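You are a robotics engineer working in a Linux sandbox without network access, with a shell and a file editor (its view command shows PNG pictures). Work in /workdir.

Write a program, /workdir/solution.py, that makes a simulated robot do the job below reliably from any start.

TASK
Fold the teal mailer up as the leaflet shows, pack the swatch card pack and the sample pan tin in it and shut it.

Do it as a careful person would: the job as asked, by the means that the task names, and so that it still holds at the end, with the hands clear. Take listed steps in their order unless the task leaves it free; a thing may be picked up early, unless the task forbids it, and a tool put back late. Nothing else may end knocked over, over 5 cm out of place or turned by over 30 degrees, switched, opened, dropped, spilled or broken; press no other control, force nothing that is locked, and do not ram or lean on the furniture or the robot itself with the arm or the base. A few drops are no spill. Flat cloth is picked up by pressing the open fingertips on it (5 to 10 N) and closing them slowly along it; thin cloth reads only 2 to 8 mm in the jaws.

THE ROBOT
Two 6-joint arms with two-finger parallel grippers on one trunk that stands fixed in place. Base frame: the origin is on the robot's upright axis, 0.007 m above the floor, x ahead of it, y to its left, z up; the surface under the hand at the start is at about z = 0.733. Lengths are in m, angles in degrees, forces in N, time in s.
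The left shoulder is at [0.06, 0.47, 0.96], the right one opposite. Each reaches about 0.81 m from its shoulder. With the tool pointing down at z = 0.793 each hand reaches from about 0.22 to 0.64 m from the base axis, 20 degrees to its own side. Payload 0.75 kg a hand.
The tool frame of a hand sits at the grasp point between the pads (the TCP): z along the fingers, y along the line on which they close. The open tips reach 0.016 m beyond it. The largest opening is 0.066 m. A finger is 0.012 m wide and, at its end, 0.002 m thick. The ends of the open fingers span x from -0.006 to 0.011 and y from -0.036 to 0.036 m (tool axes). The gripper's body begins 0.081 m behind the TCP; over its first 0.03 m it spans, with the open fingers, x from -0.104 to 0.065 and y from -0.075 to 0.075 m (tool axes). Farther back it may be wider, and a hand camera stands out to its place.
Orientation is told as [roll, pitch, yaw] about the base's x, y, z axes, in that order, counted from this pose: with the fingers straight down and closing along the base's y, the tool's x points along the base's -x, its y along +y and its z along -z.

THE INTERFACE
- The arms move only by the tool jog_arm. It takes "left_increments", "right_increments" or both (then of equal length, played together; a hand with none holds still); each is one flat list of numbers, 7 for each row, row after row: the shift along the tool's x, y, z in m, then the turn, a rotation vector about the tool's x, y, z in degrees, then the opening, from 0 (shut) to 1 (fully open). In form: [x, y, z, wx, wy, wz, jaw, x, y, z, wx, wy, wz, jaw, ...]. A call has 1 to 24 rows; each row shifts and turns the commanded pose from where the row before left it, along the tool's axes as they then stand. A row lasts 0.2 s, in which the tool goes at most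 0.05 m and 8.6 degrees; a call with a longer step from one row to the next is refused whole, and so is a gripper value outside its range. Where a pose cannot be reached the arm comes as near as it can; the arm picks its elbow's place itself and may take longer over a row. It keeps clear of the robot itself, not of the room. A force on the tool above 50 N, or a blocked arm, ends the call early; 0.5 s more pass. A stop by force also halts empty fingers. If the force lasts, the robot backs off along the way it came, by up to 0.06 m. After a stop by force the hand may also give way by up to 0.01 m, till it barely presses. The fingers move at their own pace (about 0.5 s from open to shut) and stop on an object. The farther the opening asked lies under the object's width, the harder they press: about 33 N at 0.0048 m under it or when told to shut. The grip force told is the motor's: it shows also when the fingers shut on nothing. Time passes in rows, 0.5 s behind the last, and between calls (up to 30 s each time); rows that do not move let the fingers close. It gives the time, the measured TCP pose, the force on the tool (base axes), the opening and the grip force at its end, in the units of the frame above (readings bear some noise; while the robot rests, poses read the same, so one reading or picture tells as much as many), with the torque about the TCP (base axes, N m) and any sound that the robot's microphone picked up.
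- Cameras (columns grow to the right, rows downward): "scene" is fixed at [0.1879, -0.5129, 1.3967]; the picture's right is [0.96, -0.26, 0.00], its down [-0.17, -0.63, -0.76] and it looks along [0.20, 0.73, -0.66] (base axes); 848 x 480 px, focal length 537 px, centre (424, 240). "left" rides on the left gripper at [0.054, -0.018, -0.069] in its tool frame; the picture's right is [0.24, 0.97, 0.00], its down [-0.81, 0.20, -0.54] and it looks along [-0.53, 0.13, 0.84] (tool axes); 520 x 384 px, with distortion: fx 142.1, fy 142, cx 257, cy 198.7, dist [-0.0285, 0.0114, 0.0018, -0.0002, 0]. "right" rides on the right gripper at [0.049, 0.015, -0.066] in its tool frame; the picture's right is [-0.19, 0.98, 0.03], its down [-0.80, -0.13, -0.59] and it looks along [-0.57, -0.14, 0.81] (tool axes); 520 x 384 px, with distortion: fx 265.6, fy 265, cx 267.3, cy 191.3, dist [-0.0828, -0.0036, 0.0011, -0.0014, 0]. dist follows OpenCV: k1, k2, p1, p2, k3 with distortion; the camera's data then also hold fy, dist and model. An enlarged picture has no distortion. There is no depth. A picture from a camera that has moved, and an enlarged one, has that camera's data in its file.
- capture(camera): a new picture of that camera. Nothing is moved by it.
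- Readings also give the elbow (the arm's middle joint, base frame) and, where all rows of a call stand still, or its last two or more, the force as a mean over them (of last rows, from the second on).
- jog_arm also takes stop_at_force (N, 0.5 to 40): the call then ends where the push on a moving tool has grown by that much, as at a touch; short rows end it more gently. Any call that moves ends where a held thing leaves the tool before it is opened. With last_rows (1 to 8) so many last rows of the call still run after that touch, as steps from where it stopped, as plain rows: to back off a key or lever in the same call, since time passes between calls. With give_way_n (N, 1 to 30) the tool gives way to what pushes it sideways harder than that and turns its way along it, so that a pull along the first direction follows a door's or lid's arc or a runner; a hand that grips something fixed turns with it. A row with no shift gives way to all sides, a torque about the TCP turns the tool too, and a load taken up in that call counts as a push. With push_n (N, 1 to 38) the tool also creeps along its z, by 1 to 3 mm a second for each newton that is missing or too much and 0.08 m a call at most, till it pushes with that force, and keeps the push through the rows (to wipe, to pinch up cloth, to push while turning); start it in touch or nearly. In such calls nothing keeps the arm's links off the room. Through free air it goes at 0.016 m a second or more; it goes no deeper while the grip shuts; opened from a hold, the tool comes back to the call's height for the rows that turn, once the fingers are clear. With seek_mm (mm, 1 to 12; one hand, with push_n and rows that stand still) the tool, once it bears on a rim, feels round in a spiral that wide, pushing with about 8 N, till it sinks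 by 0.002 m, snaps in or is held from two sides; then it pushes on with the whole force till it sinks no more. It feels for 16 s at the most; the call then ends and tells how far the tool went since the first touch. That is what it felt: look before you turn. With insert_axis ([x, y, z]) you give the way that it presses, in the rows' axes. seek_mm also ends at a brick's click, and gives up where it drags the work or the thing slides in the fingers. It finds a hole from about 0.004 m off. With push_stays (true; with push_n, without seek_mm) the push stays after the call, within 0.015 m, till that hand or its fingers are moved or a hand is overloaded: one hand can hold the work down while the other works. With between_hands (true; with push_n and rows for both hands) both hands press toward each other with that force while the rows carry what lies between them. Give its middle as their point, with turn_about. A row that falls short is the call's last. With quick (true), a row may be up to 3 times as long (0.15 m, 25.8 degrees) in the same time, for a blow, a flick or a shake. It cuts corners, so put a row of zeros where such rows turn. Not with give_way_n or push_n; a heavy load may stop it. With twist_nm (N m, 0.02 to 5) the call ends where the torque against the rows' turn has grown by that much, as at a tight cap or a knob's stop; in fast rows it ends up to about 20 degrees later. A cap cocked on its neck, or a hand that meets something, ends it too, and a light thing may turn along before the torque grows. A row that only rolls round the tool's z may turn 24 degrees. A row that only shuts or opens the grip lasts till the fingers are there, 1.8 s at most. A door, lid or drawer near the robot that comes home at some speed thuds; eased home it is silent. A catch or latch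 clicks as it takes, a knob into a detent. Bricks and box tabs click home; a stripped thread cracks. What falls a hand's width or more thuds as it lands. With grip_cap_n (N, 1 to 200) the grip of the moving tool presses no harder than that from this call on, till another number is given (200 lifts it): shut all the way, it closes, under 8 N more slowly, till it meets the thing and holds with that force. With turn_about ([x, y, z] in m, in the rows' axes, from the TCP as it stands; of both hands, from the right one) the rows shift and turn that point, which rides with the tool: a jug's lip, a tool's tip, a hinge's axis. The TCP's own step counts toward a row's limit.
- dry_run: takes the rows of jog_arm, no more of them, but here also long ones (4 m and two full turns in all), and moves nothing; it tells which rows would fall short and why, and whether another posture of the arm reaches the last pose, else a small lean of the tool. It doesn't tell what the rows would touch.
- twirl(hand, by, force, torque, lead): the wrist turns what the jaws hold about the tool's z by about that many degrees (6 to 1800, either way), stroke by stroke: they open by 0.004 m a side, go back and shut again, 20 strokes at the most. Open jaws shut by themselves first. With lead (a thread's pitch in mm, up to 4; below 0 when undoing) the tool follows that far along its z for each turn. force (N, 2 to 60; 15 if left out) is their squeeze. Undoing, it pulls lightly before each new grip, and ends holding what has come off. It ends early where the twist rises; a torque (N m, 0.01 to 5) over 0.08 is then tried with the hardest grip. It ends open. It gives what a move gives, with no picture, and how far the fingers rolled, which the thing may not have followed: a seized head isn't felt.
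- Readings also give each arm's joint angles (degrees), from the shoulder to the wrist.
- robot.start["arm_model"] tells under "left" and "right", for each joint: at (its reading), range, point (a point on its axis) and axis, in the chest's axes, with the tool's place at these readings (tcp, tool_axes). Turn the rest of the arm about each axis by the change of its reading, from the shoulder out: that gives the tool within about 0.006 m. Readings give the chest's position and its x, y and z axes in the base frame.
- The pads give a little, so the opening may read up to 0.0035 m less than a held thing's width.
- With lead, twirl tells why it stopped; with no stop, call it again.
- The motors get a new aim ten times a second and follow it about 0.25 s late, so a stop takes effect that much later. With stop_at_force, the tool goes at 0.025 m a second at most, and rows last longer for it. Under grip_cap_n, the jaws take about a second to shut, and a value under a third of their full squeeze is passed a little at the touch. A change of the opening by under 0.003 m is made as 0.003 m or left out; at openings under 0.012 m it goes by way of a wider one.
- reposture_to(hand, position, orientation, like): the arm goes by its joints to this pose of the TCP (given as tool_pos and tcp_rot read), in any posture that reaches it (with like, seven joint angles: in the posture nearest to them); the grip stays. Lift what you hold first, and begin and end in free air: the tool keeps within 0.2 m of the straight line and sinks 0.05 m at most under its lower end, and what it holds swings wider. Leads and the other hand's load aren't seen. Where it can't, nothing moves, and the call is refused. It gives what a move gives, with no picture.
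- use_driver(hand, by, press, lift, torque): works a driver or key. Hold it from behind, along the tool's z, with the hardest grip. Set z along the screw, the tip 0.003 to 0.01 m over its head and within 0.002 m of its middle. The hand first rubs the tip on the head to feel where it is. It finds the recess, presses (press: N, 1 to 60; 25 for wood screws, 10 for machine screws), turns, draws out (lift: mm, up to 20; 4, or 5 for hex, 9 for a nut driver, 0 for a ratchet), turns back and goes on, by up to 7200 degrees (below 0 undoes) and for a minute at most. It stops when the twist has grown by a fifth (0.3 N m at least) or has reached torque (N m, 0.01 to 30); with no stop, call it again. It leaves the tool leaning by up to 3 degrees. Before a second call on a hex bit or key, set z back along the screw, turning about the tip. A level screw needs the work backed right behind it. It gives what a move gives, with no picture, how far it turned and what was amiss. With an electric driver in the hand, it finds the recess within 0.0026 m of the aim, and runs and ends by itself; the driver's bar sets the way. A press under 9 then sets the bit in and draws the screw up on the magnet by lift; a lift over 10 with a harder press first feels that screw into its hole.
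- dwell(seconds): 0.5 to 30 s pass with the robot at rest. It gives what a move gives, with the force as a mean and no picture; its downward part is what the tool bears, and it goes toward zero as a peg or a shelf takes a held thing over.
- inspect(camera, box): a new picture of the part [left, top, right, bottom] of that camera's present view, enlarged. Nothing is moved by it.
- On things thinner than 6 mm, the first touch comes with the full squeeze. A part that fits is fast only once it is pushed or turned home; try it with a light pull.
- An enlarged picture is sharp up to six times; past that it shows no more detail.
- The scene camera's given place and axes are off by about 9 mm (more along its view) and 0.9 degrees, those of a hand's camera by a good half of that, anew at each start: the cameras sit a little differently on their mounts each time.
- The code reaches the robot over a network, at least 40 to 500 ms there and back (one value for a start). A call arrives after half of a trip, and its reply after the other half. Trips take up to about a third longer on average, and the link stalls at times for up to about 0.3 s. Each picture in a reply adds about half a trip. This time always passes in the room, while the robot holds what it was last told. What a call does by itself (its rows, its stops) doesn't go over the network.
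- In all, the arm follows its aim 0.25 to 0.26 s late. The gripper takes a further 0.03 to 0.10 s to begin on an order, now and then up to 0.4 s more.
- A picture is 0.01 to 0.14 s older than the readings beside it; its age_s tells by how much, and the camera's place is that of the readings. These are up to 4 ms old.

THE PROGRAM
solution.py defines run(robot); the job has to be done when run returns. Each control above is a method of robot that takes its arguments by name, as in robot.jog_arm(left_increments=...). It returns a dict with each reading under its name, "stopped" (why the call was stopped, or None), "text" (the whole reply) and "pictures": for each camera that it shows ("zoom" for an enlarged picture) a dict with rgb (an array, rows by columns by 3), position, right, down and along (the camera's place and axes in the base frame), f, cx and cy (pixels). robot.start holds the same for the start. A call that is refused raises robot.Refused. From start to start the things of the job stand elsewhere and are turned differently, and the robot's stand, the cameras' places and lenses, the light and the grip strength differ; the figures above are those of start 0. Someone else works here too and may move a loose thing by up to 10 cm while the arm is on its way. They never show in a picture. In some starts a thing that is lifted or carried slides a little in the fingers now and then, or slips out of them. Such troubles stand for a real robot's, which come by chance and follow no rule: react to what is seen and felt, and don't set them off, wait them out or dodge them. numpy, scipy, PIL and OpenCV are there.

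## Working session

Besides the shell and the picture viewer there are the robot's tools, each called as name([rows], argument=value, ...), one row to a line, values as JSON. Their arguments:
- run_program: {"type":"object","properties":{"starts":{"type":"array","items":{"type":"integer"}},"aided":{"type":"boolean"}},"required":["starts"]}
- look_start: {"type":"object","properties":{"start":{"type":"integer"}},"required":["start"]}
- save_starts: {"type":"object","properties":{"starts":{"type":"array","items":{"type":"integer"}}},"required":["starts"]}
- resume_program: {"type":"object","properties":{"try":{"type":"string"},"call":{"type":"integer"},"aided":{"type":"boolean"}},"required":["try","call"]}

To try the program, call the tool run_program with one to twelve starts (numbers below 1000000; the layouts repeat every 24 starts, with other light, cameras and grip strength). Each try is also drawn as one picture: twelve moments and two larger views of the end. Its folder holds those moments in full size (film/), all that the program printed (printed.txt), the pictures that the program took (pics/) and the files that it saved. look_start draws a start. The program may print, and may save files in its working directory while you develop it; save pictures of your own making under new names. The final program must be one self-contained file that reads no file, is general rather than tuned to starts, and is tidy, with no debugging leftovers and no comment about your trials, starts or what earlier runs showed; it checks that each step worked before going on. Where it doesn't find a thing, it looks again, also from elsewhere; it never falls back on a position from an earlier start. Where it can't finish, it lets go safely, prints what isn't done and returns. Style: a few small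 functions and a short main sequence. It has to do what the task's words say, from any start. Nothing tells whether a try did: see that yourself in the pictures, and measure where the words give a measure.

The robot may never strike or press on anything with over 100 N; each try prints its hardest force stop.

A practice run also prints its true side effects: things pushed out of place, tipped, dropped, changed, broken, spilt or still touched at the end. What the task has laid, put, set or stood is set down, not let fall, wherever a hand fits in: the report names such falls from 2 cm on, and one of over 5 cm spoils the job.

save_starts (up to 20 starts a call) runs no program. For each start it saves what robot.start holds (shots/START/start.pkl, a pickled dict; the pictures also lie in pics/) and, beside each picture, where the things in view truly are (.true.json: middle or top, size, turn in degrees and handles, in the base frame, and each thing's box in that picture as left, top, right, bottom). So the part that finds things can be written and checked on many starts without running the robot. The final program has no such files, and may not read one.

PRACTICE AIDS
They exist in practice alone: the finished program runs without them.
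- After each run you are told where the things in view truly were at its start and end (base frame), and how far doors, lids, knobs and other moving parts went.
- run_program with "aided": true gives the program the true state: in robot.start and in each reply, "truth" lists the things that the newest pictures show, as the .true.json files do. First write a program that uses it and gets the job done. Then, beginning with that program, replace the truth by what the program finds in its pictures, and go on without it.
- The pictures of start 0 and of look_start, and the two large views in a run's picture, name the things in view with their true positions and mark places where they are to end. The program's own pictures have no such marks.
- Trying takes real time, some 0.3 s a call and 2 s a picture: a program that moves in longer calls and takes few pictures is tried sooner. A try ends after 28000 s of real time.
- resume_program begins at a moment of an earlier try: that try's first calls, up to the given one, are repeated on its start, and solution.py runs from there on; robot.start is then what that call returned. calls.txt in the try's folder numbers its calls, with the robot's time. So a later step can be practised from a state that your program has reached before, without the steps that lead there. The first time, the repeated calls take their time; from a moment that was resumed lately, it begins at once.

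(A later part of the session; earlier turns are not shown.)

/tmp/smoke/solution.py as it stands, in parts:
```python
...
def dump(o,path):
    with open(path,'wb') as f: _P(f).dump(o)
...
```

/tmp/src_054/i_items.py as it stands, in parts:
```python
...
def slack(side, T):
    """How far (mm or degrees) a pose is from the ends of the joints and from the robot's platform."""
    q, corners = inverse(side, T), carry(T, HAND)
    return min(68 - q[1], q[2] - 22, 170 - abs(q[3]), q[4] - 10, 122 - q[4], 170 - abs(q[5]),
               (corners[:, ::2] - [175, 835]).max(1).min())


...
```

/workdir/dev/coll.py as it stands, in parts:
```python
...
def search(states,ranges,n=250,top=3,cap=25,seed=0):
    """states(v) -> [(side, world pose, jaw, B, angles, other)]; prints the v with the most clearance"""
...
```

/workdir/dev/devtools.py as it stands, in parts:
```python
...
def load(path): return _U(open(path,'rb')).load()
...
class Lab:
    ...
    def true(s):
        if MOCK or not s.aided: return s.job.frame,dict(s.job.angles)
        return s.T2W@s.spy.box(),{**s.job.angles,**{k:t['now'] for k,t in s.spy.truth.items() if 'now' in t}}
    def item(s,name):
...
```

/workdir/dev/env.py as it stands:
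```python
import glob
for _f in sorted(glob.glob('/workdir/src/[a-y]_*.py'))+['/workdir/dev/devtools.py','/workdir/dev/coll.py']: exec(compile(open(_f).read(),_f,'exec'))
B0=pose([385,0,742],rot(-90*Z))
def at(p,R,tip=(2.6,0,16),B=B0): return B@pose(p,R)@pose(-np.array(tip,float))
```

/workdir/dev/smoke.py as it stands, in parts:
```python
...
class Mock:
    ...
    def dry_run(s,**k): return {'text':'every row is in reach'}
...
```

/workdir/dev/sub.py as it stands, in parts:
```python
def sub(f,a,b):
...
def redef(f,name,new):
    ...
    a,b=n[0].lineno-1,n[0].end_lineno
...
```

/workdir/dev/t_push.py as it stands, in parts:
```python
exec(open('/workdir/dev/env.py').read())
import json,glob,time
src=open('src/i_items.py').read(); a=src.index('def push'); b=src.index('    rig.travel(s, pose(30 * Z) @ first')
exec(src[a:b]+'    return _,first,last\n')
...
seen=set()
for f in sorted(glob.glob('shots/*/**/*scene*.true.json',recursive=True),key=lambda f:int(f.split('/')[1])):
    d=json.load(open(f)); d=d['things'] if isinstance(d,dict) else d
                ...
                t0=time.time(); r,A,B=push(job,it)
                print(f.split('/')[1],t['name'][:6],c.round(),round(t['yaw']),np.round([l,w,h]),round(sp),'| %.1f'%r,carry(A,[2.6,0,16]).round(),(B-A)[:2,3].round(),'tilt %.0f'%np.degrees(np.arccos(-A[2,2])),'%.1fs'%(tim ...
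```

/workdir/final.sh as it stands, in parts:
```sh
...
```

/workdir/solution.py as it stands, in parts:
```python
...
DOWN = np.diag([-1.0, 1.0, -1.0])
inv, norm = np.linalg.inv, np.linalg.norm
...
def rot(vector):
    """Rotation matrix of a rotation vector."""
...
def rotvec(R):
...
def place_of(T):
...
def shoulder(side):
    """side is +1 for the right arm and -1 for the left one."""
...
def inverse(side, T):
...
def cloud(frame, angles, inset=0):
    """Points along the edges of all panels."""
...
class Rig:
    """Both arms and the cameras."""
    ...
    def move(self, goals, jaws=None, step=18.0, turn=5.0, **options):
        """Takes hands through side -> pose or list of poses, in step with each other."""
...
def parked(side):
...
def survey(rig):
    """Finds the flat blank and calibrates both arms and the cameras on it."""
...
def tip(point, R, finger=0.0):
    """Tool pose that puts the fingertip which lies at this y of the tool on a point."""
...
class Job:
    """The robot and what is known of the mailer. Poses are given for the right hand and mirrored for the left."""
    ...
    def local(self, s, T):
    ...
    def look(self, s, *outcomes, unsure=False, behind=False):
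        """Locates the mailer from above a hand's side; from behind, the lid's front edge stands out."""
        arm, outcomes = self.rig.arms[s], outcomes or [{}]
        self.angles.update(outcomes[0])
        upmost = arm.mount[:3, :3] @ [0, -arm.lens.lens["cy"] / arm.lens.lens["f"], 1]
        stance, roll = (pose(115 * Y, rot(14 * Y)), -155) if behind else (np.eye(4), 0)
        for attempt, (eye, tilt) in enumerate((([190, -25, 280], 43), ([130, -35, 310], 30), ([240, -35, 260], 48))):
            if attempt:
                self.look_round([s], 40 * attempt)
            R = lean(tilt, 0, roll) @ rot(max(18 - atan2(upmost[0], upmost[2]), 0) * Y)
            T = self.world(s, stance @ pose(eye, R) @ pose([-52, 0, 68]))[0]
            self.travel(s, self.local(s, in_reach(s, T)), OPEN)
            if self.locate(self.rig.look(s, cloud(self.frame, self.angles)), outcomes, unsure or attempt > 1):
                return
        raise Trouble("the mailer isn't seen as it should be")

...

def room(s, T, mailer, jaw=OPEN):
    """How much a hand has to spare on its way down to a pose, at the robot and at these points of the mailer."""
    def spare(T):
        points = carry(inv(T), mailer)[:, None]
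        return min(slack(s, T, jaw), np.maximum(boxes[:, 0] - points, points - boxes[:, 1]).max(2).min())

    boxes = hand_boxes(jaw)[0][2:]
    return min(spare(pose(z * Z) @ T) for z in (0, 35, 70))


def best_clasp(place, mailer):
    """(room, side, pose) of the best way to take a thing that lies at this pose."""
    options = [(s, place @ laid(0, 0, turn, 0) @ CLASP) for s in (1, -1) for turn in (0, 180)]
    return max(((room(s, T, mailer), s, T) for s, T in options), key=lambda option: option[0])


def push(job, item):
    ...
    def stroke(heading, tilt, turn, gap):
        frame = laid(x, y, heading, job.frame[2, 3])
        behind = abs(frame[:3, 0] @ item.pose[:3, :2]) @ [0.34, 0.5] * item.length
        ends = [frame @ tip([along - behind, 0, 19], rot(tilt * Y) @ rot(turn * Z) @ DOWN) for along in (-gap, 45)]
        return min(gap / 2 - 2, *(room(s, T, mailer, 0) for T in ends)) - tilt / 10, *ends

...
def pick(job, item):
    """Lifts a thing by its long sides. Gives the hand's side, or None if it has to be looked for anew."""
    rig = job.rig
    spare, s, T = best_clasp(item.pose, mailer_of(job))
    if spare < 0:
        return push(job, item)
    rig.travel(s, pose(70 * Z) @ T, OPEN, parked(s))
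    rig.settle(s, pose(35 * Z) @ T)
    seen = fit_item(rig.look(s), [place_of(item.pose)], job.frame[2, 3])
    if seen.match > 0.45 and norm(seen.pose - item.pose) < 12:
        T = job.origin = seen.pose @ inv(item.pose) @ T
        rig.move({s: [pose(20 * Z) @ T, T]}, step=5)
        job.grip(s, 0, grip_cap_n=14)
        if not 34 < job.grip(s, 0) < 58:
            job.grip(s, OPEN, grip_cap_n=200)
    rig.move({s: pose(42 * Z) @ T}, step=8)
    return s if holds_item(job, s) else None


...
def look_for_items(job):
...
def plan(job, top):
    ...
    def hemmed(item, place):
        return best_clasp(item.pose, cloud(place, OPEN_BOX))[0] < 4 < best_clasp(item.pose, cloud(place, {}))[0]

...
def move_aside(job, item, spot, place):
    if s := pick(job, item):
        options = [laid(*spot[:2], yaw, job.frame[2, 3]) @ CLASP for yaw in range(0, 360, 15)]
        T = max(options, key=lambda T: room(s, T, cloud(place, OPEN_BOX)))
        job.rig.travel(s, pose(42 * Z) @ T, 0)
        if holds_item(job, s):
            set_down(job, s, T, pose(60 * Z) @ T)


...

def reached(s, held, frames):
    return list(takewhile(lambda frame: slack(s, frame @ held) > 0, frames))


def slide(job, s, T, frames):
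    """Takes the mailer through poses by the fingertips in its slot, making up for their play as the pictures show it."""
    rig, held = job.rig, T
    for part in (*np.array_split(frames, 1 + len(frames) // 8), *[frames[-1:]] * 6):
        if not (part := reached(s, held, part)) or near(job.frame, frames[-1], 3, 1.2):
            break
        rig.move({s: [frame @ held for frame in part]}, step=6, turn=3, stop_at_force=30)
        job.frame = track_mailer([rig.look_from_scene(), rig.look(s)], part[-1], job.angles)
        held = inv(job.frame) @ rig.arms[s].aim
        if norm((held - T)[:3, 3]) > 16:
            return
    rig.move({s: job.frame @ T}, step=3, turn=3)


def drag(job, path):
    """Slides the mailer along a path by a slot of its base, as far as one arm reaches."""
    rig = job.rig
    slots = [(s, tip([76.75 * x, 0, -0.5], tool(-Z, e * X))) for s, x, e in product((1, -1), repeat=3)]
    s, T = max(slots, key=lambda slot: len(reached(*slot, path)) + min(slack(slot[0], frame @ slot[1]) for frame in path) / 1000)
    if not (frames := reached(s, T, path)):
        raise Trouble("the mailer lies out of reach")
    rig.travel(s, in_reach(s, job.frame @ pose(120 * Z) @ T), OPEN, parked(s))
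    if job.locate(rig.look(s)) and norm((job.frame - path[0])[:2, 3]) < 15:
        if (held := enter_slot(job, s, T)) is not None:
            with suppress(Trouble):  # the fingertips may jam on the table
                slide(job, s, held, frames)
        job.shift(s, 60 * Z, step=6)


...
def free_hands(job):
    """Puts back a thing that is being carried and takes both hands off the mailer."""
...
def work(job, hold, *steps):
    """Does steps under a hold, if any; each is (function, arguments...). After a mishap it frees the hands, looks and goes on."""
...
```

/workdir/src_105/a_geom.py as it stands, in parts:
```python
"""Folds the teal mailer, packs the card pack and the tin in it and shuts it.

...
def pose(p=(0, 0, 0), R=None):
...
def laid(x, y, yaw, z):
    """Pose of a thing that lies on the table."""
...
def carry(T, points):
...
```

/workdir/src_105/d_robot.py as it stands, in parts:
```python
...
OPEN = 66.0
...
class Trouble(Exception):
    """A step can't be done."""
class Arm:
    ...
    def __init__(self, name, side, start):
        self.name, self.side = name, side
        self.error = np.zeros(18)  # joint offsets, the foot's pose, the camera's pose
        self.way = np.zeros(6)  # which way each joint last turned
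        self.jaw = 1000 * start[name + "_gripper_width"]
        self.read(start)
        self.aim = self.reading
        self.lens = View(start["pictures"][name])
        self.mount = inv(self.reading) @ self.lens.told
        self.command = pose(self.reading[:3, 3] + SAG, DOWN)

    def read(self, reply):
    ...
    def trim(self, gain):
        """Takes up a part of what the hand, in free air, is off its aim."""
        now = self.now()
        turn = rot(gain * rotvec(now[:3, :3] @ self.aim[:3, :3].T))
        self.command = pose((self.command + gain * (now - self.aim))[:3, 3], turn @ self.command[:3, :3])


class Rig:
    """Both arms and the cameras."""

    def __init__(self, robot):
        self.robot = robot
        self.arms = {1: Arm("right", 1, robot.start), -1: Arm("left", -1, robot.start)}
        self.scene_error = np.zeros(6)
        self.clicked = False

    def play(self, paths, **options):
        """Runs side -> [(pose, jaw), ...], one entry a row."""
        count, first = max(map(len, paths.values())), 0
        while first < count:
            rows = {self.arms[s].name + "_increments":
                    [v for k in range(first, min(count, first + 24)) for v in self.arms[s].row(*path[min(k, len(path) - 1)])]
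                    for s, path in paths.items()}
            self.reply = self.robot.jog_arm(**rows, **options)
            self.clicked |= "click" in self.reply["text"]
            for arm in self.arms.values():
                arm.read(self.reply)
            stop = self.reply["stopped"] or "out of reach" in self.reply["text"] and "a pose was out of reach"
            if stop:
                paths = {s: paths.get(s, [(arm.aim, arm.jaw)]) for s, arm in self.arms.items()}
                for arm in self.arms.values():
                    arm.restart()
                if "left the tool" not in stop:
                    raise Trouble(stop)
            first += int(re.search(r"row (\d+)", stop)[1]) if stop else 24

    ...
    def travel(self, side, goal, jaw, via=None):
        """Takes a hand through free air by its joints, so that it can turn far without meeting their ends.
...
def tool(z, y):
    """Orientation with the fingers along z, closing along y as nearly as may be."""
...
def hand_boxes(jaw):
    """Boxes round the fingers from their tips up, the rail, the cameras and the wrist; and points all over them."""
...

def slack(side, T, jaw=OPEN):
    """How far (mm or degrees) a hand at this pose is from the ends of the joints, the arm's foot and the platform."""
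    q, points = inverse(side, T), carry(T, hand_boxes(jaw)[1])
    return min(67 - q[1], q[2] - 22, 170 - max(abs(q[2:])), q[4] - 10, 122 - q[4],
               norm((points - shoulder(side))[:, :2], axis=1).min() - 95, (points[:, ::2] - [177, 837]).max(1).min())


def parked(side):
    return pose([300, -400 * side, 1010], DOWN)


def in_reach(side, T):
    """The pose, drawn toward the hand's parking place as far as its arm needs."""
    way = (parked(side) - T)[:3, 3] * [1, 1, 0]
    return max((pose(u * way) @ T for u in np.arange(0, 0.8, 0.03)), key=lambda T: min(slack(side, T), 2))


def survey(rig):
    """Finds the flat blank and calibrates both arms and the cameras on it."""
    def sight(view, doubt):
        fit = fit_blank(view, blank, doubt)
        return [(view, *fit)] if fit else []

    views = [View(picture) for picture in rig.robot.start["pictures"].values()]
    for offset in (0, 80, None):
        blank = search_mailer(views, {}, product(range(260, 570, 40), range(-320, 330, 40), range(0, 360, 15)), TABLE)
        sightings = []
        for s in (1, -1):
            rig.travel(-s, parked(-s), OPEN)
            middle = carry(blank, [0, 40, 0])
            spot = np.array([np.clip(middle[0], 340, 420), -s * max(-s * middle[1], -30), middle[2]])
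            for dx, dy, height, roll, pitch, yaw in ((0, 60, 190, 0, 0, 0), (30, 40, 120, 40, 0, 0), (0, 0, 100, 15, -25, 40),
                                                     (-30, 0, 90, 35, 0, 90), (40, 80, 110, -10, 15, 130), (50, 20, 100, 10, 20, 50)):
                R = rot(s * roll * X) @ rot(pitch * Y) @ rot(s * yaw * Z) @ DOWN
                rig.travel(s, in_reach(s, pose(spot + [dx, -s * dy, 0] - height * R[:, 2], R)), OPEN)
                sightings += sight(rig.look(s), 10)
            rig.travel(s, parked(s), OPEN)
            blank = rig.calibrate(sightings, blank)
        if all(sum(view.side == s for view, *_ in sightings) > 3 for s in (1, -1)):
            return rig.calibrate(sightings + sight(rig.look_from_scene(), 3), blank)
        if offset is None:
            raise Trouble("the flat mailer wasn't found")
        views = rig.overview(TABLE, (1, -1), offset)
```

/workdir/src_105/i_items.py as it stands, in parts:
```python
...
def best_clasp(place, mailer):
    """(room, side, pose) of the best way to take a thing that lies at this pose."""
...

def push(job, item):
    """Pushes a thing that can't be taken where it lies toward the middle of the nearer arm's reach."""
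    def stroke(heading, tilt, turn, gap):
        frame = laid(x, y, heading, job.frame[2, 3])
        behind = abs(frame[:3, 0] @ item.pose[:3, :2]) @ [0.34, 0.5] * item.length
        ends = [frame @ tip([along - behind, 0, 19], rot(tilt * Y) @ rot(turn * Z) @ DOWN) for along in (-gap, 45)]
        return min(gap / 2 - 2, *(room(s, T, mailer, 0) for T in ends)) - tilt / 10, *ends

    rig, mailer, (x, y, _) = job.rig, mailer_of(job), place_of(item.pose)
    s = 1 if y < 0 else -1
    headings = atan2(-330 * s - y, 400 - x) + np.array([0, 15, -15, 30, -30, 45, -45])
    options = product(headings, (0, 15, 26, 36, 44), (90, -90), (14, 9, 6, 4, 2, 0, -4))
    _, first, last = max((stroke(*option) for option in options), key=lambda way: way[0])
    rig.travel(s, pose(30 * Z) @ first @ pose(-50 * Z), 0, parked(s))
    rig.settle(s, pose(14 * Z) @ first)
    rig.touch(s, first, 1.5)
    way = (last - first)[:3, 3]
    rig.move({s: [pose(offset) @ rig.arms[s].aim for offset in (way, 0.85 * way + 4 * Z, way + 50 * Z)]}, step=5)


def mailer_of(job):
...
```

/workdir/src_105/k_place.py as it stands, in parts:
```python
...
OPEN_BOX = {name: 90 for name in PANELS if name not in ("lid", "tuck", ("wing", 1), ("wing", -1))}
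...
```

```bash
cd /workdir && cat > /tmp/t10.py <<'E'
exec(open('/workdir/dev/env.py').read())
import json,glob,time
seen={}
for f in sorted(glob.glob('shots/*/**/*scene*.true.json',recursive=True),key=lambda f:int(f.split('/')[1])):
    d=json.load(open(f)); d=d['things'] if isinstance(d,dict) else d
    for t in d:
        if 'pack' in t['name'] or 'tin' in t['name'] or t['name']=='teal mailer': seen.setdefault((int(f.split('/')[1])%24,t['name'][:4]),(round(1000*t['centre'][0]),round(1000*t['centre'][1]),round(t['yaw'])))
print(sorted((v,k[0]) for k,v in seen.items() if k[1]!='teal')[:12])
print(sorted((v,k[0]) for k,v in seen.items() if k[1]=='teal'))
def plat(T,jaw=OPEN): return (carry(T,hand_boxes(jaw)[1])[:, ::2] - [177, 837]).max(1).min()
src=open('src/i_items.py').read(); a=src.index('def push'); b=src.index('    rig.travel(s, pose(30 * Z) @ first')
exec(src[a:b].replace('- tilt / 10, *ends','- tilt / 10, *ends, gap').replace('_, first, last =','_, first, last, gap =')+'    return _,first,last,gap\n')
class J: pass
for x in (195,203,209,215,225,240):
  for y,yaw in ((-367,87),(-367,45),(-367,0),(-250,87)):
    it=J(); it.pose=laid(x,y,yaw-90,739); it.length=71
    job=J(); job.rig=None; job.frame=laid(385,0,-90,739); job.angles=OPEN_BOX
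    sp=best_clasp(it.pose,mailer_of(job))[0]
    r,A,B,gap=push(job,it)
    print(x,y,yaw,'clasp %.0f | score %.1f gap %d'%(sp,r,gap),'tilt %.0f'%np.degrees(np.arccos(-A[2,2])),(B-A)[:2,3].round(),'slack',[round(slack(1,pose(z*Z)@A,0),1) for z in (70,35,14,0,-6,-13.5)],'plat',[round(plat(pose(z*Z)@A,0),1) for z in (14,0,-13.5)])
E
python /tmp/t10.py | sed 's/np.float64//g' | cut -c1-900; ls dev
```

```text
[((209, -367, 87), 9), ((258, -290, 25), 7), ((268, -359, -142), 2), ((287, -469, -18), 3), ((292, -304, -6), 21), ((302, -486, -29), 10), ((304, -348, 139), 17), ((304, -307, 139), 11), ((305, 296, -145), 20), ((311, -278, 29), 14), ((311, 341, 154), 5), ((321, -299, 167), 4)]
[((310, -201, -111), 10), ((313, 28, -107), 9), ((315, 61, -80), 16), ((317, -22, -102), 4), ((336, 84, -64), 8), ((337, -177, -93), 19), ((337, 93, -94), 18), ((343, 18, -103), 14), ((347, 7, -50), 11), ((358, -25, -93), 21), ((358, 144, -172), 0), ((362, 11, -96), 7), ((370, -116, -130), 22), ((370, 98, -97), 23), ((377, 59, -113), 20), ((404, -61, -32), 12), ((408, -108, -176), 2), ((416, -55, 125), 13), ((418, 159, -21), 5), ((421, 2, -146), 6), ((429, -34, 112), 1), ((450, 200, 157), 15), ((454, -91, -4), 17), ((466, -159, -10), 3)]
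195 -367 87 clasp -40 | score -12.9 gap -4 tilt 36 [41. -3.] slack [(-4.9), (-9.3), (-9.3), (-9.3), (-9.3), (-9.3)] plat [(-9.3), (-9.3), (-9.3)]
195 -367 45 clasp -31 | score -15.3 gap -4 tilt 36 [ 34. -23.] slack [(-7.1), (-11.7), (-11.7), (-11.7), (-11.7), (-11.7)] plat [(-11.7), (-11.7), (-11.7)]
195 -367 0 clasp 5 | score -19.4 gap 0 tilt 44 [26. 37.] slack [(-9.0), (-13.2), (-13.5), (-15.0), (-19.2), (-19.2)] plat [(-13.5), (-15.0), (-19.2)]
195 -250 87 clasp -40 | score -14.0 gap -4 tilt 36 [41. -5.] slack [(-4.9), (-10.4), (-10.4), (-10.4), (-10.4), (-10.4)] plat [(-10.4), (-10.4), (-10.4)]
203 -367 87 clasp -33 | score -6.6 gap -4 tilt 26 [41. -3.] slack [(-1.7), (-2.2), (-2.2), (-2.2), (-2.2), (-2.2)] plat [(-2.2), (-2.2), (-2.2)]
203 -367 45 clasp -23 | score -7.6 gap -4 tilt 36 [ 34. -23.] slack [(-4.0), (-4.0), (-4.0), (-4.0), (-4.0), (-4.0)] plat [(-4.0), (-4.0), (-4.0)]
203 -367 0 clasp 10 | score -12.7 gap -4 tilt 36 [23. 34.] slack [(-2.8), (-4.4), (-7.6), (-9.1), (-13.0), (-14.6)] plat [(-7.6), (-9.1), (-14.6)]
203 -250 87 clasp -33 | score -6.7 gap -4 tilt 26 [41. -5.] slack [(-3.5), (-4.1), (-4.1), (-4.1), (-4.1), (-4.1)] plat [(-4.1), (-4.1), (-4.1)]
209 -367 87 clasp -27 | score -4.5 gap 2 tilt 26 [47. -3.] slack [(-1.4), (-1.9), (-1.9), (-1.9), (-1.9), (-1.9)] plat [(-1.9), (-1.9), (-1.9)]
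209 -367 45 clasp -17 | score -5.6 gap 0 tilt 36 [ 37. -25.] slack [(-1.5), (-1.5), (-1.5), (-1.5), (-1.5), (-2.9)] plat [(-1.5), (-1.5), (-2.9)]
209 -367 0 clasp 10 | score -8.4 gap -4 tilt 44 [23. 34.] slack [(3.8), (3.1), (-1.0), (-3.5), (-3.5), (-7.6)] plat [(-1.0), (-3.5), (-7.6)]
209 -250 87 clasp -27 | score -5.1 gap 0 tilt 26 [45. -6.] slack [(-1.8), (-2.5), (-2.5), (-2.5), (-2.5), (-2.5)] plat [(-2.5), (-2.5), (-2.5)]
215 -367 87 clasp -21 | score -2.2 gap 6 tilt 26 [51. -3.] slack [(0.8), (0.4), (0.4), (0.4), (0.4), (0.4)] plat [(0.4), (0.4), (0.4)]
215 -367 45 clasp -11 | score -3.6 gap 4 tilt 36 [ 41. -27.] slack [(0.9), (0.9), (0.9), (0.9), (0.9), (-1.0)] plat [(0.9), (0.9), (-1.0)]
215 -367 0 clasp 10 | score -5.5 gap 2 tilt 44 [26. 39.] slack [(6.7), (5.9), (-1.0), (-1.1), (-1.1), (-7.6)] plat [(-1.0), (-1.1), (-7.6)]
215 -250 87 clasp -21 | score -3.6 gap 4 tilt 26 [48. -7.] slack [(-0.2), (-1.0), (-1.0), (-1.0), (-1.0), (-1.0)] plat [(-1.0), (-1.0), (-1.0)]
225 -367 87 clasp -14 | score 0.3 gap 14 tilt 36 [59. -3.] slack [(3.9), (3.9), (3.9), (3.9), (3.9), (3.9)] plat [(3.9), (3.9), (3.9)]
225 -367 45 clasp -1 | score -1.1 gap 9 tilt 36 [40. 36.] slack [(5.5), (4.7), (4.7), (4.7), (4.6), (-2.9)] plat [(4.7), (4.7), (-2.9)]
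225 -367 0 clasp 14 | score -1.6 gap 6 tilt 26 [28. 43.] slack [(12.0), (7.1), (2.4), (1.0), (-5.0), (-6.2)] plat [(2.4), (1.0), (-6.2)]
225 -250 87 clasp -14 | score -0.1 gap 4 tilt 0 [ 17. -46.] slack [(16.9), (8.0), (-0.1), (-0.1), (-0.1), (-3.5)] plat [(-0.1), (-0.1), (-3.5)]
240 -367 87 clasp -9 | score 3.5 gap 14 tilt 15 [59. -2.] slack [(13.6), (10.3), (10.3), (10.3), (10.3), (10.3)] plat [(10.3), (10.3), (10.3)]
240 -367 45 clasp 14 | score 3.5 gap 14 tilt 15 [31. 50.] slack [(18.3), (13.0), (7.5), (7.0), (1.0), (-4.6)] plat [(7.5), (7.0), (-4.6)]
240 -367 0 clasp 29 | score 3.5 gap 14 tilt 15 [31. 50.] slack [(18.8), (13.0), (7.9), (7.0), (1.0), (-4.3)] plat [(7.9), (7.0), (-4.3)]
240 -250 87 clasp -9 | score 5.0 gap 14 tilt 0 [ 19. -56.] slack [(25.0), (14.0), (14.0), (10.0), (4.0), (-3.5)] plat [(14.0), (10.0), (-3.5)]
a1.py
a2.py
a3.py
a4.py
at.py
audit.py
cal1.py
cal2.py
calls.py
coll.py
d56.py
devtools.py
ends.py
ends2.py
env.py
final.pkl
final2.pkl
geom0.py
last_run.py
lib0.py
looks.py
low.py
low2.py
low3.py
mont.py
o.png
ortho.py
poses.json
rect.py
region.py
region2.py
run054.py
smoke.py
startviews.pkl
startviews.py
sub.py
t1.py
t2.py
t3.py
t4.py
t5.py
t6.py
t7.py
t_back.py
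t_f3.py
t_f4.py
t_f5.py
t_f6.py
t_f7.py
t_final.py
t_final2.py
t_hold.py
t_items.py
t_latch.py
t_lean.py
t_look.py
t_look2.py
t_map.py
t_map2.py
t_map3.py
t_map4.py
t_plan.py
t_push.py
t_raise.py
t_search.py
t_seek.py
t_slide.py
t_slide2.py
t_spots.py
tail.py
vis.py
vis1.py
```

```bash
cd /workdir && cat src/[a-y]_*.py > solution.py && cat >> solution.py <<'E'

def run(robot):
    import pickle
    rig = Rig(robot); out = []
    for s in (1, -1):
        arm = rig.arms[s]
        if s < 0: break
        rig.move({s: [parked(s)] * 3}, {s: 0})
        for heading in (0, -35, 35):
          for turn in (90, -90):
            for tilt in (0, 15, 26, 36, 44):
              for z in (745, 758, 785):
                if heading and z == 785: continue
                at = lambda x: laid(x, -330 * s, heading, 0) @ tip([0, 0, z], rot(tilt * Y) @ rot(turn * Z) @ DOWN)
                x0 = {0: 275, 15: 230, 26: 205, 36: 200, 44: 195}[tilt]
                Ts = [arm.command, pose(80 * Z) @ at(300), at(300)] + [at(x0 - 3 * k) for k in range(21)]
                rows = []
                for A, B in zip(Ts, Ts[1:]):
                    st = inv(A) @ B; rows += [float(v) for v in (*st[:3, 3] / 1000, *rotvec(st[:3, :3]), 0)]
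                try: text = robot.dry_run(**{arm.name + '_increments': rows})['text']
                except robot.Refused as e: text = str(e)
                out.append((heading, turn, tilt, z, x0, text))
    pickle.dump(out, open('dry.pkl', 'wb'))
E
```

```text
(no output)
```

run_program(starts=[9], aided=true)

```text
start 9: the program ran to its end; ended at 31 s after 71 calls; force stops 0; side effects: none; picture: runs/108_start9/film.png
truly, at the start (base frame, m): teal mailer middle [0.313, 0.028, 0.74], turned -107.0 degrees; swatch card pack middle [0.209, -0.367, 0.747], turned 87.0 degrees; teal mailer inside top [0.317, 0.027, 0.742], turned -107.0 degrees; sample pan tin middle [0.442, 0.247, 0.749], turned -177.0 degrees; teal mailer left outer wall middle [0.345, 0.136, 0.74], turned to -0.0 degrees (shut 90.0, open 0.0); teal mailer left wall top middle [0.354, 0.167, 0.74], turned to -0.0 degrees (shut 90.0, open 0.0); teal mailer left back ear middle [0.418, 0.103, 0.74], turned to 0.0 degrees (shut 90.0, open 0.0); teal mailer left front ear middle [0.267, 0.149, 0.74], turned to -0.0 degrees (shut 90.0, open 0.0); teal mailer right inner wall middle [0.262, -0.141, 0.74], turned to -0.0 degrees (shut 90.0, open 0.0); teal mailer right wall top middle [0.271, -0.111, 0.74], turned to -0.0 degrees (shut 90.0, open 0.0); teal mailer right back ear middle [0.359, -0.093, 0.74], turned to 0.0 degrees (shut 90.0, open 0.0); teal mailer left inner wall middle [0.364, 0.197, 0.74], turned to -0.0 degrees (shut 90.0, open 0.0); teal mailer right outer wall middle [0.28, -0.08, 0.74], turned to -0.0 degrees (shut 90.0, open 0.0); teal mailer back wall middle [0.39, 0.005, 0.74], turned to -0.0 degrees (shut 90.0, open 0.0); teal mailer front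 wall middle [0.236, 0.051, 0.74], turned to 0.0 degrees (shut 90.0, open 0.0); teal mailer right lid wing middle [0.439, -0.107, 0.74], turned to 0.0 degrees (shut 90.0, open 0.0)
truly, at the end (base frame, m): teal mailer middle [0.313, 0.028, 0.74], turned -107.0 degrees; swatch card pack middle [0.209, -0.367, 0.747], turned 87.0 degrees; teal mailer inside top [0.317, 0.027, 0.742], turned -107.0 degrees; sample pan tin middle [0.442, 0.247, 0.749], turned -177.0 degrees; teal mailer left outer wall middle [0.345, 0.136, 0.74], turned to -0.0 degrees (shut 90.0, open 0.0); teal mailer left wall top middle [0.354, 0.167, 0.74], turned to -0.0 degrees (shut 90.0, open 0.0); teal mailer left back ear middle [0.418, 0.103, 0.74], turned to 0.0 degrees (shut 90.0, open 0.0); teal mailer left front ear middle [0.267, 0.149, 0.74], turned to -0.0 degrees (shut 90.0, open 0.0); teal mailer left inner wall middle [0.364, 0.197, 0.74], turned to -0.0 degrees (shut 90.0, open 0.0); teal mailer back wall middle [0.39, 0.005, 0.74], turned to -0.0 degrees (shut 90.0, open 0.0); teal mailer front wall middle [0.236, 0.051, 0.74], turned to 0.0 degrees (shut 90.0, open 0.0); teal mailer left lid wing middle [0.493, 0.071, 0.74], turned to 0.0 degrees (shut 90.0, open 0.0); teal mailer lid middle [0.466, -0.018, 0.74], turned to -0.0 degrees (shut 90.0, open 0.0); teal mailer right outer wall middle [0.28, -0.08, 0.74], turned to -0.0 degrees (shut 90.0, open 0.0); teal mailer right back ear middle [0.359, -0.093, 0.74], turned to 0.0 degrees (shut 90.0, open 0.0); teal mailer right front ear middle [0.208, -0.047, 0.74], turned to -0.0 degrees (shut 90.0, open 0.0)
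truly, parts that move: teal mailer left outer wall turns from 90 (shut) to 0 (open) degrees: -0 at the start, -0 to -0 on the way, -0 at the end; teal mailer left wall top turns from 90 (shut) to 0 (open) degrees: -0 at the start, -0 to -0 on the way, -0 at the end; teal mailer left back ear turns from 90 (shut) to 0 (open) degrees: 0 at the start, 0 to 0 on the way, 0 at the end; teal mailer left front ear turns from 90 (shut) to 0 (open) degrees: -0 at the start, -0 to -0 on the way, -0 at the end; teal mailer right inner wall turns from 90 (shut) to 0 (open) degrees: -0 at the start, -0 to -0 on the way, -0 at the end; teal mailer right wall top turns from 90 (shut) to 0 (open) degrees: -0 at the start, -0 to -0 on the way, -0 at the end; teal mailer right back ear turns from 90 (shut) to 0 (open) degrees: 0 at the start, 0 to 0 on the way, 0 at the end; teal mailer left inner wall turns from 90 (shut) to 0 (open) degrees: -0 at the start, -0 to -0 on the way, -0 at the end
```

```bash
cd /workdir && cp final_105.py solution.py; cat > /tmp/t11.py <<'E'
exec(open('/workdir/dev/env.py').read())
import pickle
def plat(T,jaw=OPEN): return (carry(T,hand_boxes(jaw)[1])[:, ::2] - [177, 837]).max(1).min()
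for heading, turn, tilt, z, x0, text in pickle.load(open('runs/108_start9/dry.pkl','rb')):
    at = lambda x: laid(x, -330, heading, 0) @ tip([0, 0, z], rot(tilt * Y) @ rot(turn * Z) @ DOWN)
    mine=next((x for x in range(300,100,-1) if plat(at(x),0)<0),0)
    m=re.search(r'\(row (\d+): (.*?); short by ([\d.]+) m and ([\d.]+)',text)
    print(heading,turn,tilt,z,'mine',mine,'|',('x %.0f r%s %s'%(x0-3*(int(m[1])-3)+1000*float(m[3]),m[1],m[2][-14:]) if m else text[:40]))
E
python /tmp/t11.py | paste - - | column -t -s$'\t'
```

```text
bash: column: command not found
```

```bash
cd /workdir && python /tmp/t11.py | paste - - 
```

```text
0 90 0 745 mine 251 | x 235 r18 e robot's body	0 90 0 758 mine 202 | every row is in reach
0 90 0 785 mine 199 | every row is in reach	0 90 15 745 mine 190 | x 186 r19 e robot's body
0 90 15 758 mine 190 | x 186 r19 e robot's body	0 90 15 785 mine 190 | x 185 r20 e robot's body
0 90 26 745 mine 183 | x 175 r14 e robot's body	0 90 26 758 mine 183 | x 176 r14 e robot's body
0 90 26 785 mine 183 | x 177 r14 e robot's body	0 90 36 745 mine 182 | x 171 r14 e robot's body
0 90 36 758 mine 182 | x 174 r13 e robot's body	0 90 36 785 mine 182 | x 177 r12 e robot's body
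0 90 44 745 mine 182 | x 169 r13 e robot's body	0 90 44 758 mine 182 | x 173 r12 e robot's body
0 90 44 785 mine 182 | x 177 r10 e robot's body	0 -90 0 745 mine 251 | x 248 r13 e robot's body
0 -90 0 758 mine 202 | every row is in reach	0 -90 0 785 mine 199 | every row is in reach
0 -90 15 745 mine 190 | x 185 r19 e robot's body	0 -90 15 758 mine 190 | x 186 r19 e robot's body
0 -90 15 785 mine 190 | x 185 r20 e robot's body	0 -90 26 745 mine 183 | x 175 r14 e robot's body
0 -90 26 758 mine 183 | x 176 r14 e robot's body	0 -90 26 785 mine 183 | x 177 r14 e robot's body
0 -90 36 745 mine 182 | x 171 r14 e robot's body	0 -90 36 758 mine 182 | x 174 r13 e robot's body
0 -90 36 785 mine 182 | x 177 r12 e robot's body	0 -90 44 745 mine 182 | x 168 r13 e robot's body
0 -90 44 758 mine 182 | x 172 r12 e robot's body	0 -90 44 785 mine 182 | x 177 r10 e robot's body
-35 90 0 745 mine 248 | x 221 r22 e robot's body	-35 90 0 758 mine 212 | every row is in reach
-35 90 15 745 mine 200 | x 197 r16 e robot's body	-35 90 15 758 mine 200 | x 197 r16 e robot's body
-35 90 26 745 mine 191 | x 186 r11 e robot's body	-35 90 26 758 mine 191 | x 186 r11 e robot's body
-35 90 36 745 mine 188 | x 178 r12 e robot's body	-35 90 36 758 mine 185 | x 178 r12 e robot's body
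-35 90 44 745 mine 184 | x 175 r11 e robot's body	-35 90 44 758 mine 184 | x 177 r11 e robot's body
-35 -90 0 745 mine 251 | x 239 r17 e robot's body	-35 -90 0 758 mine 215 | x 233 r19 e robot's body
-35 -90 15 745 mine 203 | x 217 r9 e robot's body	-35 -90 15 758 mine 203 | x 214 r10 e robot's body
-35 -90 26 745 mine 194 | x 202 r6 e robot's body	-35 -90 26 758 mine 194 | x 200 r6 e robot's body
-35 -90 36 745 mine 193 | x 186 r9 e robot's body	-35 -90 36 758 mine 188 | x 186 r9 e robot's body
-35 -90 44 745 mine 185 | x 180 r10 e robot's body	-35 -90 44 758 mine 185 | x 177 r10 e robot's body
35 90 0 745 mine 251 | x 247 r14 e robot's body	35 90 0 758 mine 215 | every row is in reach
35 90 15 745 mine 203 | x 199 r15 e robot's body	35 90 15 758 mine 203 | x 199 r15 e robot's body
35 90 26 745 mine 194 | x 188 r10 e robot's body	35 90 26 758 mine 194 | x 188 r10 e robot's body
35 90 36 745 mine 193 | x 180 r11 e robot's body	35 90 36 758 mine 188 | x 181 r11 e robot's body
35 90 44 745 mine 185 | x 178 r10 e robot's body	35 90 44 758 mine 185 | x 178 r10 e robot's body
35 -90 0 745 mine 248 | x 240 r16 e robot's body	35 -90 0 758 mine 212 | every row is in reach
35 -90 15 745 mine 200 | x 197 r16 e robot's body	35 -90 15 758 mine 200 | x 197 r16 e robot's body
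35 -90 26 745 mine 191 | x 186 r11 e robot's body	35 -90 26 758 mine 191 | x 186 r11 e robot's body
35 -90 36 745 mine 188 | x 178 r12 e robot's body	35 -90 36 758 mine 185 | x 178 r12 e robot's body
35 -90 44 745 mine 184 | x 175 r11 e robot's body	35 -90 44 758 mine 184 | x 177 r11 e robot's body
```

```bash
cd /workdir && grep -n "slack\|in_reach\|best_clasp\|room(" dev/devtools.py dev/smoke.py dev/coll.py dev/tail.py | cut -c1-160; python - <<'E'
exec(open('dev/sub.py').read())
sub('d','''        self.way = np.zeros(6)  # which way each joint last turned
''','''        self.way = np.zeros(6)  # which way each joint last turned
        self.missed = []  # the goals that it fell short of
''')
sub('d','''        self.command = pose((self.command + gain * (now - self.aim))[:3, 3], turn @ self.command[:3, :3])
''','''        self.command = pose((self.command + gain * (now - self.aim))[:3, 3], turn @ self.command[:3, :3])

    def slack(self, T, jaw=OPEN):
        """How far (mm or degrees) the hand at this pose is from the ends of the joints, the arm's foot and the platform.

        It is taken to be less near goals that were missed."""
        q, points = inverse(self.side, T), carry(T, hand_boxes(jaw)[1])
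        from_foot, from_platform = norm((points - shoulder(self.side))[:, :2], axis=1) - 95, (points[:, ::2] - [177, 837]).max(1)
        misses = sum(norm((T - goal)[:3, 3]) < 30 and norm((T - goal)[:3, :3]) < 0.19 for goal in self.missed)
        return min(67 - q[1], q[2] - 22, 170 - max(abs(q[2:])), q[4] - 10, 122 - q[4], from_foot.min(), from_platform.min()) - 8 * misses

    def in_reach(self, T):
        """The pose, drawn toward the hand's parking place as far as the arm needs."""
        way = (parked(self.side) - T)[:3, 3] * [1, 1, 0]
        return max((pose(u * way) @ T for u in np.arange(0, 0.8, 0.03)), key=lambda T: min(self.slack(T), 2))
''')
s=open('src/d_robot.py').read()
a=s.index('def slack(side'); b=s.index('def parked'); s=s[:a]+s[b:]
a=s.index('def in_reach(side'); b=s.index('def survey'); s=s[:a]+s[b:]
open('src/d_robot.py','w').write(s)
sub('d','in_reach(s, pose(spot','rig.arms[s].in_reach(pose(spot')
sub('d','''            stop = self.reply["stopped"] or "out of reach" in self.reply["text"] and "a pose was out of reach"
            if stop:
''','''            stop = self.reply["stopped"]
            for s, path in paths.items():
                if self.arms[s].name + " hand out of reach" in self.reply["text"]:
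                    self.arms[s].missed.append(path[-1][0])
                    stop = stop or "a pose was out of reach"
            if stop:
''')
sub('e','self.local(s, in_reach(s, T))','self.local(s, arm.in_reach(T))')
sub('i','def room(s, T, mailer','def room(arm, T, mailer')
sub('i','min(slack(s, T, jaw),','min(arm.slack(T, jaw),')
sub('i','def best_clasp(place, mailer)','def best_clasp(rig, place, mailer)')
sub('i','(room(s, T, mailer), s, T)','(room(rig.arms[s], T, mailer), s, T)')
sub('i','room(s, T, mailer, 0)','room(rig.arms[s], T, mailer, 0)')
sub('i','for along in (-gap, 45)','for along in (-gap, 52)')
sub('i','best_clasp(item.pose, mailer_of(job))','best_clasp(rig, item.pose, mailer_of(job))')
sub('k','''        return best_clasp(item.pose, cloud(place, OPEN_BOX))[0] < 4 < best_clasp(item.pose, cloud(place, {}))[0]''',
'''        when_folded, when_flat = (best_clasp(job.rig, item.pose, cloud(place, angles))[0] for angles in (OPEN_BOX, {}))
        return when_folded < 4 < when_flat''')
sub('k','room(s, T, cloud(place, OPEN_BOX))','room(job.rig.arms[s], T, cloud(place, OPEN_BOX))')
sub('k','''def reached(s, held, frames):
    return list(takewhile(lambda frame: slack(s, frame @ held) > 0, frames))''','''def reached(arm, held, frames):
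    return list(takewhile(lambda frame: arm.slack(frame @ held) > 0, frames))''')
sub('k','(part := reached(s, held, part))','(part := reached(rig.arms[s], held, part))')
sub('k','''    slots = [(s, tip([76.75 * x, 0, -0.5], tool(-Z, e * X))) for s, x, e in product((1, -1), repeat=3)]
    s, T = max(slots, key=lambda slot: len(reached(*slot, path)) + min(slack(slot[0], frame @ slot[1]) for frame in path) / 1000)
    if not (frames := reached(s, T, path)):
        raise Trouble("the mailer lies out of reach")
    rig.travel(s, in_reach(s, job.frame @ pose(120 * Z) @ T), OPEN, parked(s))
''','''    slots = [(rig.arms[s], tip([76.75 * x, 0, -0.5], tool(-Z, e * X))) for s, x, e in product((1, -1), repeat=3)]
    arm, T = max(slots, key=lambda slot: len(reached(*slot, path)) + min(slot[0].slack(frame @ slot[1]) for frame in path) / 1000)
    s, frames = arm.side, reached(arm, T, path)
    if not frames:
        raise Trouble("the mailer lies out of reach")
    rig.travel(s, arm.in_reach(job.frame @ pose(120 * Z) @ T), OPEN, parked(s))
''')
E
./final.sh; diff final_105.py solution.py | grep -c '^[<>]'; grep -rhoE "(left|right|both)[a-z ]* out of reach" runs/*/log.txt runs/*/printed.txt runs/*/steps.txt 2>/dev/null | sort | uniq -c; cat dev/smoke.py | head -40; grep -n "class Mock" -A25 dev/*.py | cut -c1-220 | head -40
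```

```text
unused {'__init__', '_', 'run'} undefined {'trouble'} lines 1660 longest 140
72
     24 left hand out of reach
     57 right hand out of reach
# kinematic stand-in for the robot: catches typos, over-long rows and joint limits before a real try
import io,contextlib,sys,traceback
exec(compile(open('solution.py').read(),'solution.py','exec'))
class Mock:
    class Refused(Exception): pass
    def __init__(s):
        s.start=pickle.load(open('/workdir/shots/23/start.pkl','rb')); s.start['truth']=json.load(open('/workdir/shots/23/pics/000_scene.true.json'))['things']
        s.T={h:read_pose(s.start,h) for h in('left','right')}; s.w={h:.066 for h in s.T}; s.warn={}; s.n=0; s.cap=200
    def mock(s,rig):
        s.T={a.name:a.command for a in rig.arms.values()}
    def jog_arm(s,**k):
        r=dict(s.start); r['truth']=None; s.n+=1; s.cap=k.get('grip_cap_n',s.cap); w=who().split(':')[0]
        for h,sd in(('left',-1),('right',1)):
            for row in np.reshape(k.get(h+'_increments',[]),(-1,7)):
                assert norm(row[:3])<=.05 and norm(row[3:6])<=8.6,(s.n,h,row)
                s.T[h]=s.T[h]@nudge(np.r_[row[:3]*1000,row[3:6]]); s.w[h]=max(row[6]*.066,.045*(s.cap==14))
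                q=inverse(sd,s.T[h])
                if q[1]>69 or q[2]<14 or abs(q[3])>172 or not 8<q[4]<124 or abs(q[5])>173: s.warn[who(),h[0]]=q.round()
            a=TRACE.rig.arms[sd]; T=forward(sd,a.joints(a.aim)); r[h+'_tool_pos']=T[:3,3]/1000; r[h+'_tcp_rot']=Rotation.from_matrix(T[:3,:3]@DOWN).as_euler('xyz',degrees=True); r[h+'_gripper_width']=s.w[h]
        return r
    def dwell(s,**k): return s.jog_arm()
    def dry_run(s,**k): return {'text':'every row is in reach'}
    def capture(s,camera): return {'pictures':s.start['pictures']}
    def inspect(s,camera,box): return {'pictures':{'zoom':s.start['pictures'][camera]}}
os.makedirs('/tmp/smoke',exist_ok=True); os.chdir('/tmp/smoke'); os.system('rm -f *; cp /workdir/solution.py .'); m=Mock()
Rig.touch=lambda s,side,goal,depth=0:(s.move({side:goal}),goal)[1]
MOCK=True; Rig.settle=lambda s,side,goal,within=0:s.move({side:goal})
_restore=restore
def restore(path,spy):
    spy.truth={}; return _restore(path,spy)
def survey(rig): return laid(400,30,-130,731)
_pr=probe; NP=[0]
def probe(*a): _pr(*a); NP[0]=3-NP[0]; return NP[0]
WORLD=[Item(.8,laid(420,-330,10,731),75),Item(.8,laid(450,380,30,731),70)]; HELD=[0]
def search_mailer(*a): return TRACE.job.frame
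def track_mailer(v,f,a): return f
def find_items(*a): return list(WORLD)
def fit_item(v,g,t):
    HELD[0]=min((0,1),key=lambda k:norm(place_of(WORLD[k].pose)[:2]-g[0][:2])); return WORLD[HELD[0]]
def table_top(v,t,c): return (TABLE_GRID[...,0]>200)&(TABLE_GRID[...,0]<700)&(abs(TABLE_GRID[...,1])<600)
dev/smoke.py:4:class Mock:
dev/smoke.py-5-    class Refused(Exception): pass
dev/smoke.py-6-    def __init__(s):
dev/smoke.py-7-        s.start=pickle.load(open('/workdir/shots/23/start.pkl','rb')); s.start['truth']=json.load(open('/workdir/shots/23/pics/000_scene.true.json'))['things']
dev/smoke.py-8-        s.T={h:read_pose(s.start,h) for h in('left','right')}; s.w={h:.066 for h in s.T}; s.warn={}; s.n=0; s.cap=200
dev/smoke.py-9-    def mock(s,rig):
dev/smoke.py-10-        s.T={a.name:a.command for a in rig.arms.values()}
dev/smoke.py-11-    def jog_arm(s,**k):
dev/smoke.py-12-        r=dict(s.start); r['truth']=None; s.n+=1; s.cap=k.get('grip_cap_n',s.cap); w=who().split(':')[0]
dev/smoke.py-13-        for h,sd in(('left',-1),('right',1)):
dev/smoke.py-14-            for row in np.reshape(k.get(h+'_increments',[]),(-1,7)):
dev/smoke.py-15-                assert norm(row[:3])<=.05 and norm(row[3:6])<=8.6,(s.n,h,row)
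dev/smoke.py-16-                s.T[h]=s.T[h]@nudge(np.r_[row[:3]*1000,row[3:6]]); s.w[h]=max(row[6]*.066,.045*(s.cap==14))
dev/smoke.py-17-                q=inverse(sd,s.T[h])
dev/smoke.py-18-                if q[1]>69 or q[2]<14 or abs(q[3])>172 or not 8<q[4]<124 or abs(q[5])>173: s.warn[who(),h[0]]=q.round()
dev/smoke.py-19-            a=TRACE.rig.arms[sd]; T=forward(sd,a.joints(a.aim)); r[h+'_tool_pos']=T[:3,3]/1000; r[h+'_tcp_rot']=Rotation.from_matrix(T[:3,:3]@DOWN).as_euler('xyz',degrees=True); r[h+'_gripper_width']=s.w[
dev/smoke.py-20-        return r
dev/smoke.py-21-    def dwell(s,**k): return s.jog_arm()
dev/smoke.py-22-    def dry_run(s,**k): return {'text':'every row is in reach'}
dev/smoke.py-23-    def capture(s,camera): return {'pictures':s.start['pictures']}
dev/smoke.py-24-    def inspect(s,camera,box): return {'pictures':{'zoom':s.start['pictures'][camera]}}
dev/smoke.py-25-os.makedirs('/tmp/smoke',exist_ok=True); os.chdir('/tmp/smoke'); os.system('rm -f *; cp /workdir/solution.py .'); m=Mock()
dev/smoke.py-26-Rig.touch=lambda s,side,goal,depth=0:(s.move({side:goal}),goal)[1]
dev/smoke.py-27-MOCK=True; Rig.settle=lambda s,side,goal,within=0:s.move({side:goal})
dev/smoke.py-28-_restore=restore
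dev/smoke.py-29-def restore(path,spy):
```

```bash
cd /workdir && python - <<'E'
exec(open('dev/sub.py').read())
sub('d','''            stop = self.reply["stopped"]
            for s, path in paths.items():
                if self.arms[s].name + " hand out of reach" in self.reply["text"]:
                    self.arms[s].missed.append(path[-1][0])
                    stop = stop or "a pose was out of reach"
            if stop:
''','''            for s, path in paths.items():
                if self.arms[s].name + " hand out of reach" in self.reply["text"]:
                    self.arms[s].missed.append(path[-1][0])
            stop = self.reply["stopped"] or "out of reach" in self.reply["text"] and "a pose was out of reach"
            if stop:
''')
E
./final.sh; sed -i 's/(-gap, 52)/(-gap, STROKE)/' solution.py; cat >> solution.py <<'E'

def run(robot):
    global STROKE, best_clasp
    forced = int(robot.start['pictures']['scene']['rgb'].sum()) % 2
    STROKE = 38 if forced else 52
    real = best_clasp
    def best_clasp(*a):
        r = real(*a); return (r[0] + 11 * forced, *r[1:])
    job = Job(Rig(robot), np.eye(4)); job.frame = survey(job.rig)
    print('forced', forced)
    def fetch(job):
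        for _ in range(5):
            look_for_items(job)
            item = min(job.items, key=lambda i: i.pose[0, 3])
            print(place_of(item.pose).round(), 'room %.1f' % real(job.rig, item.pose, mailer_of(job))[0], 'missed', len(job.rig.arms[1].missed))
            try:
                if pick(job, item): print('held', job.rig.arms[1].width); return True
            except Trouble as t:
                print('TROUBLE', t, re.findall(r'\w+ hand out of reach.{0,130}', job.rig.reply['text'])); raise
    work(job, None, (fetch,))
    free_hands(job)
E
```

```text
unused {'_', '__init__', 'run'} undefined {'trouble'} lines 1659 longest 140
```

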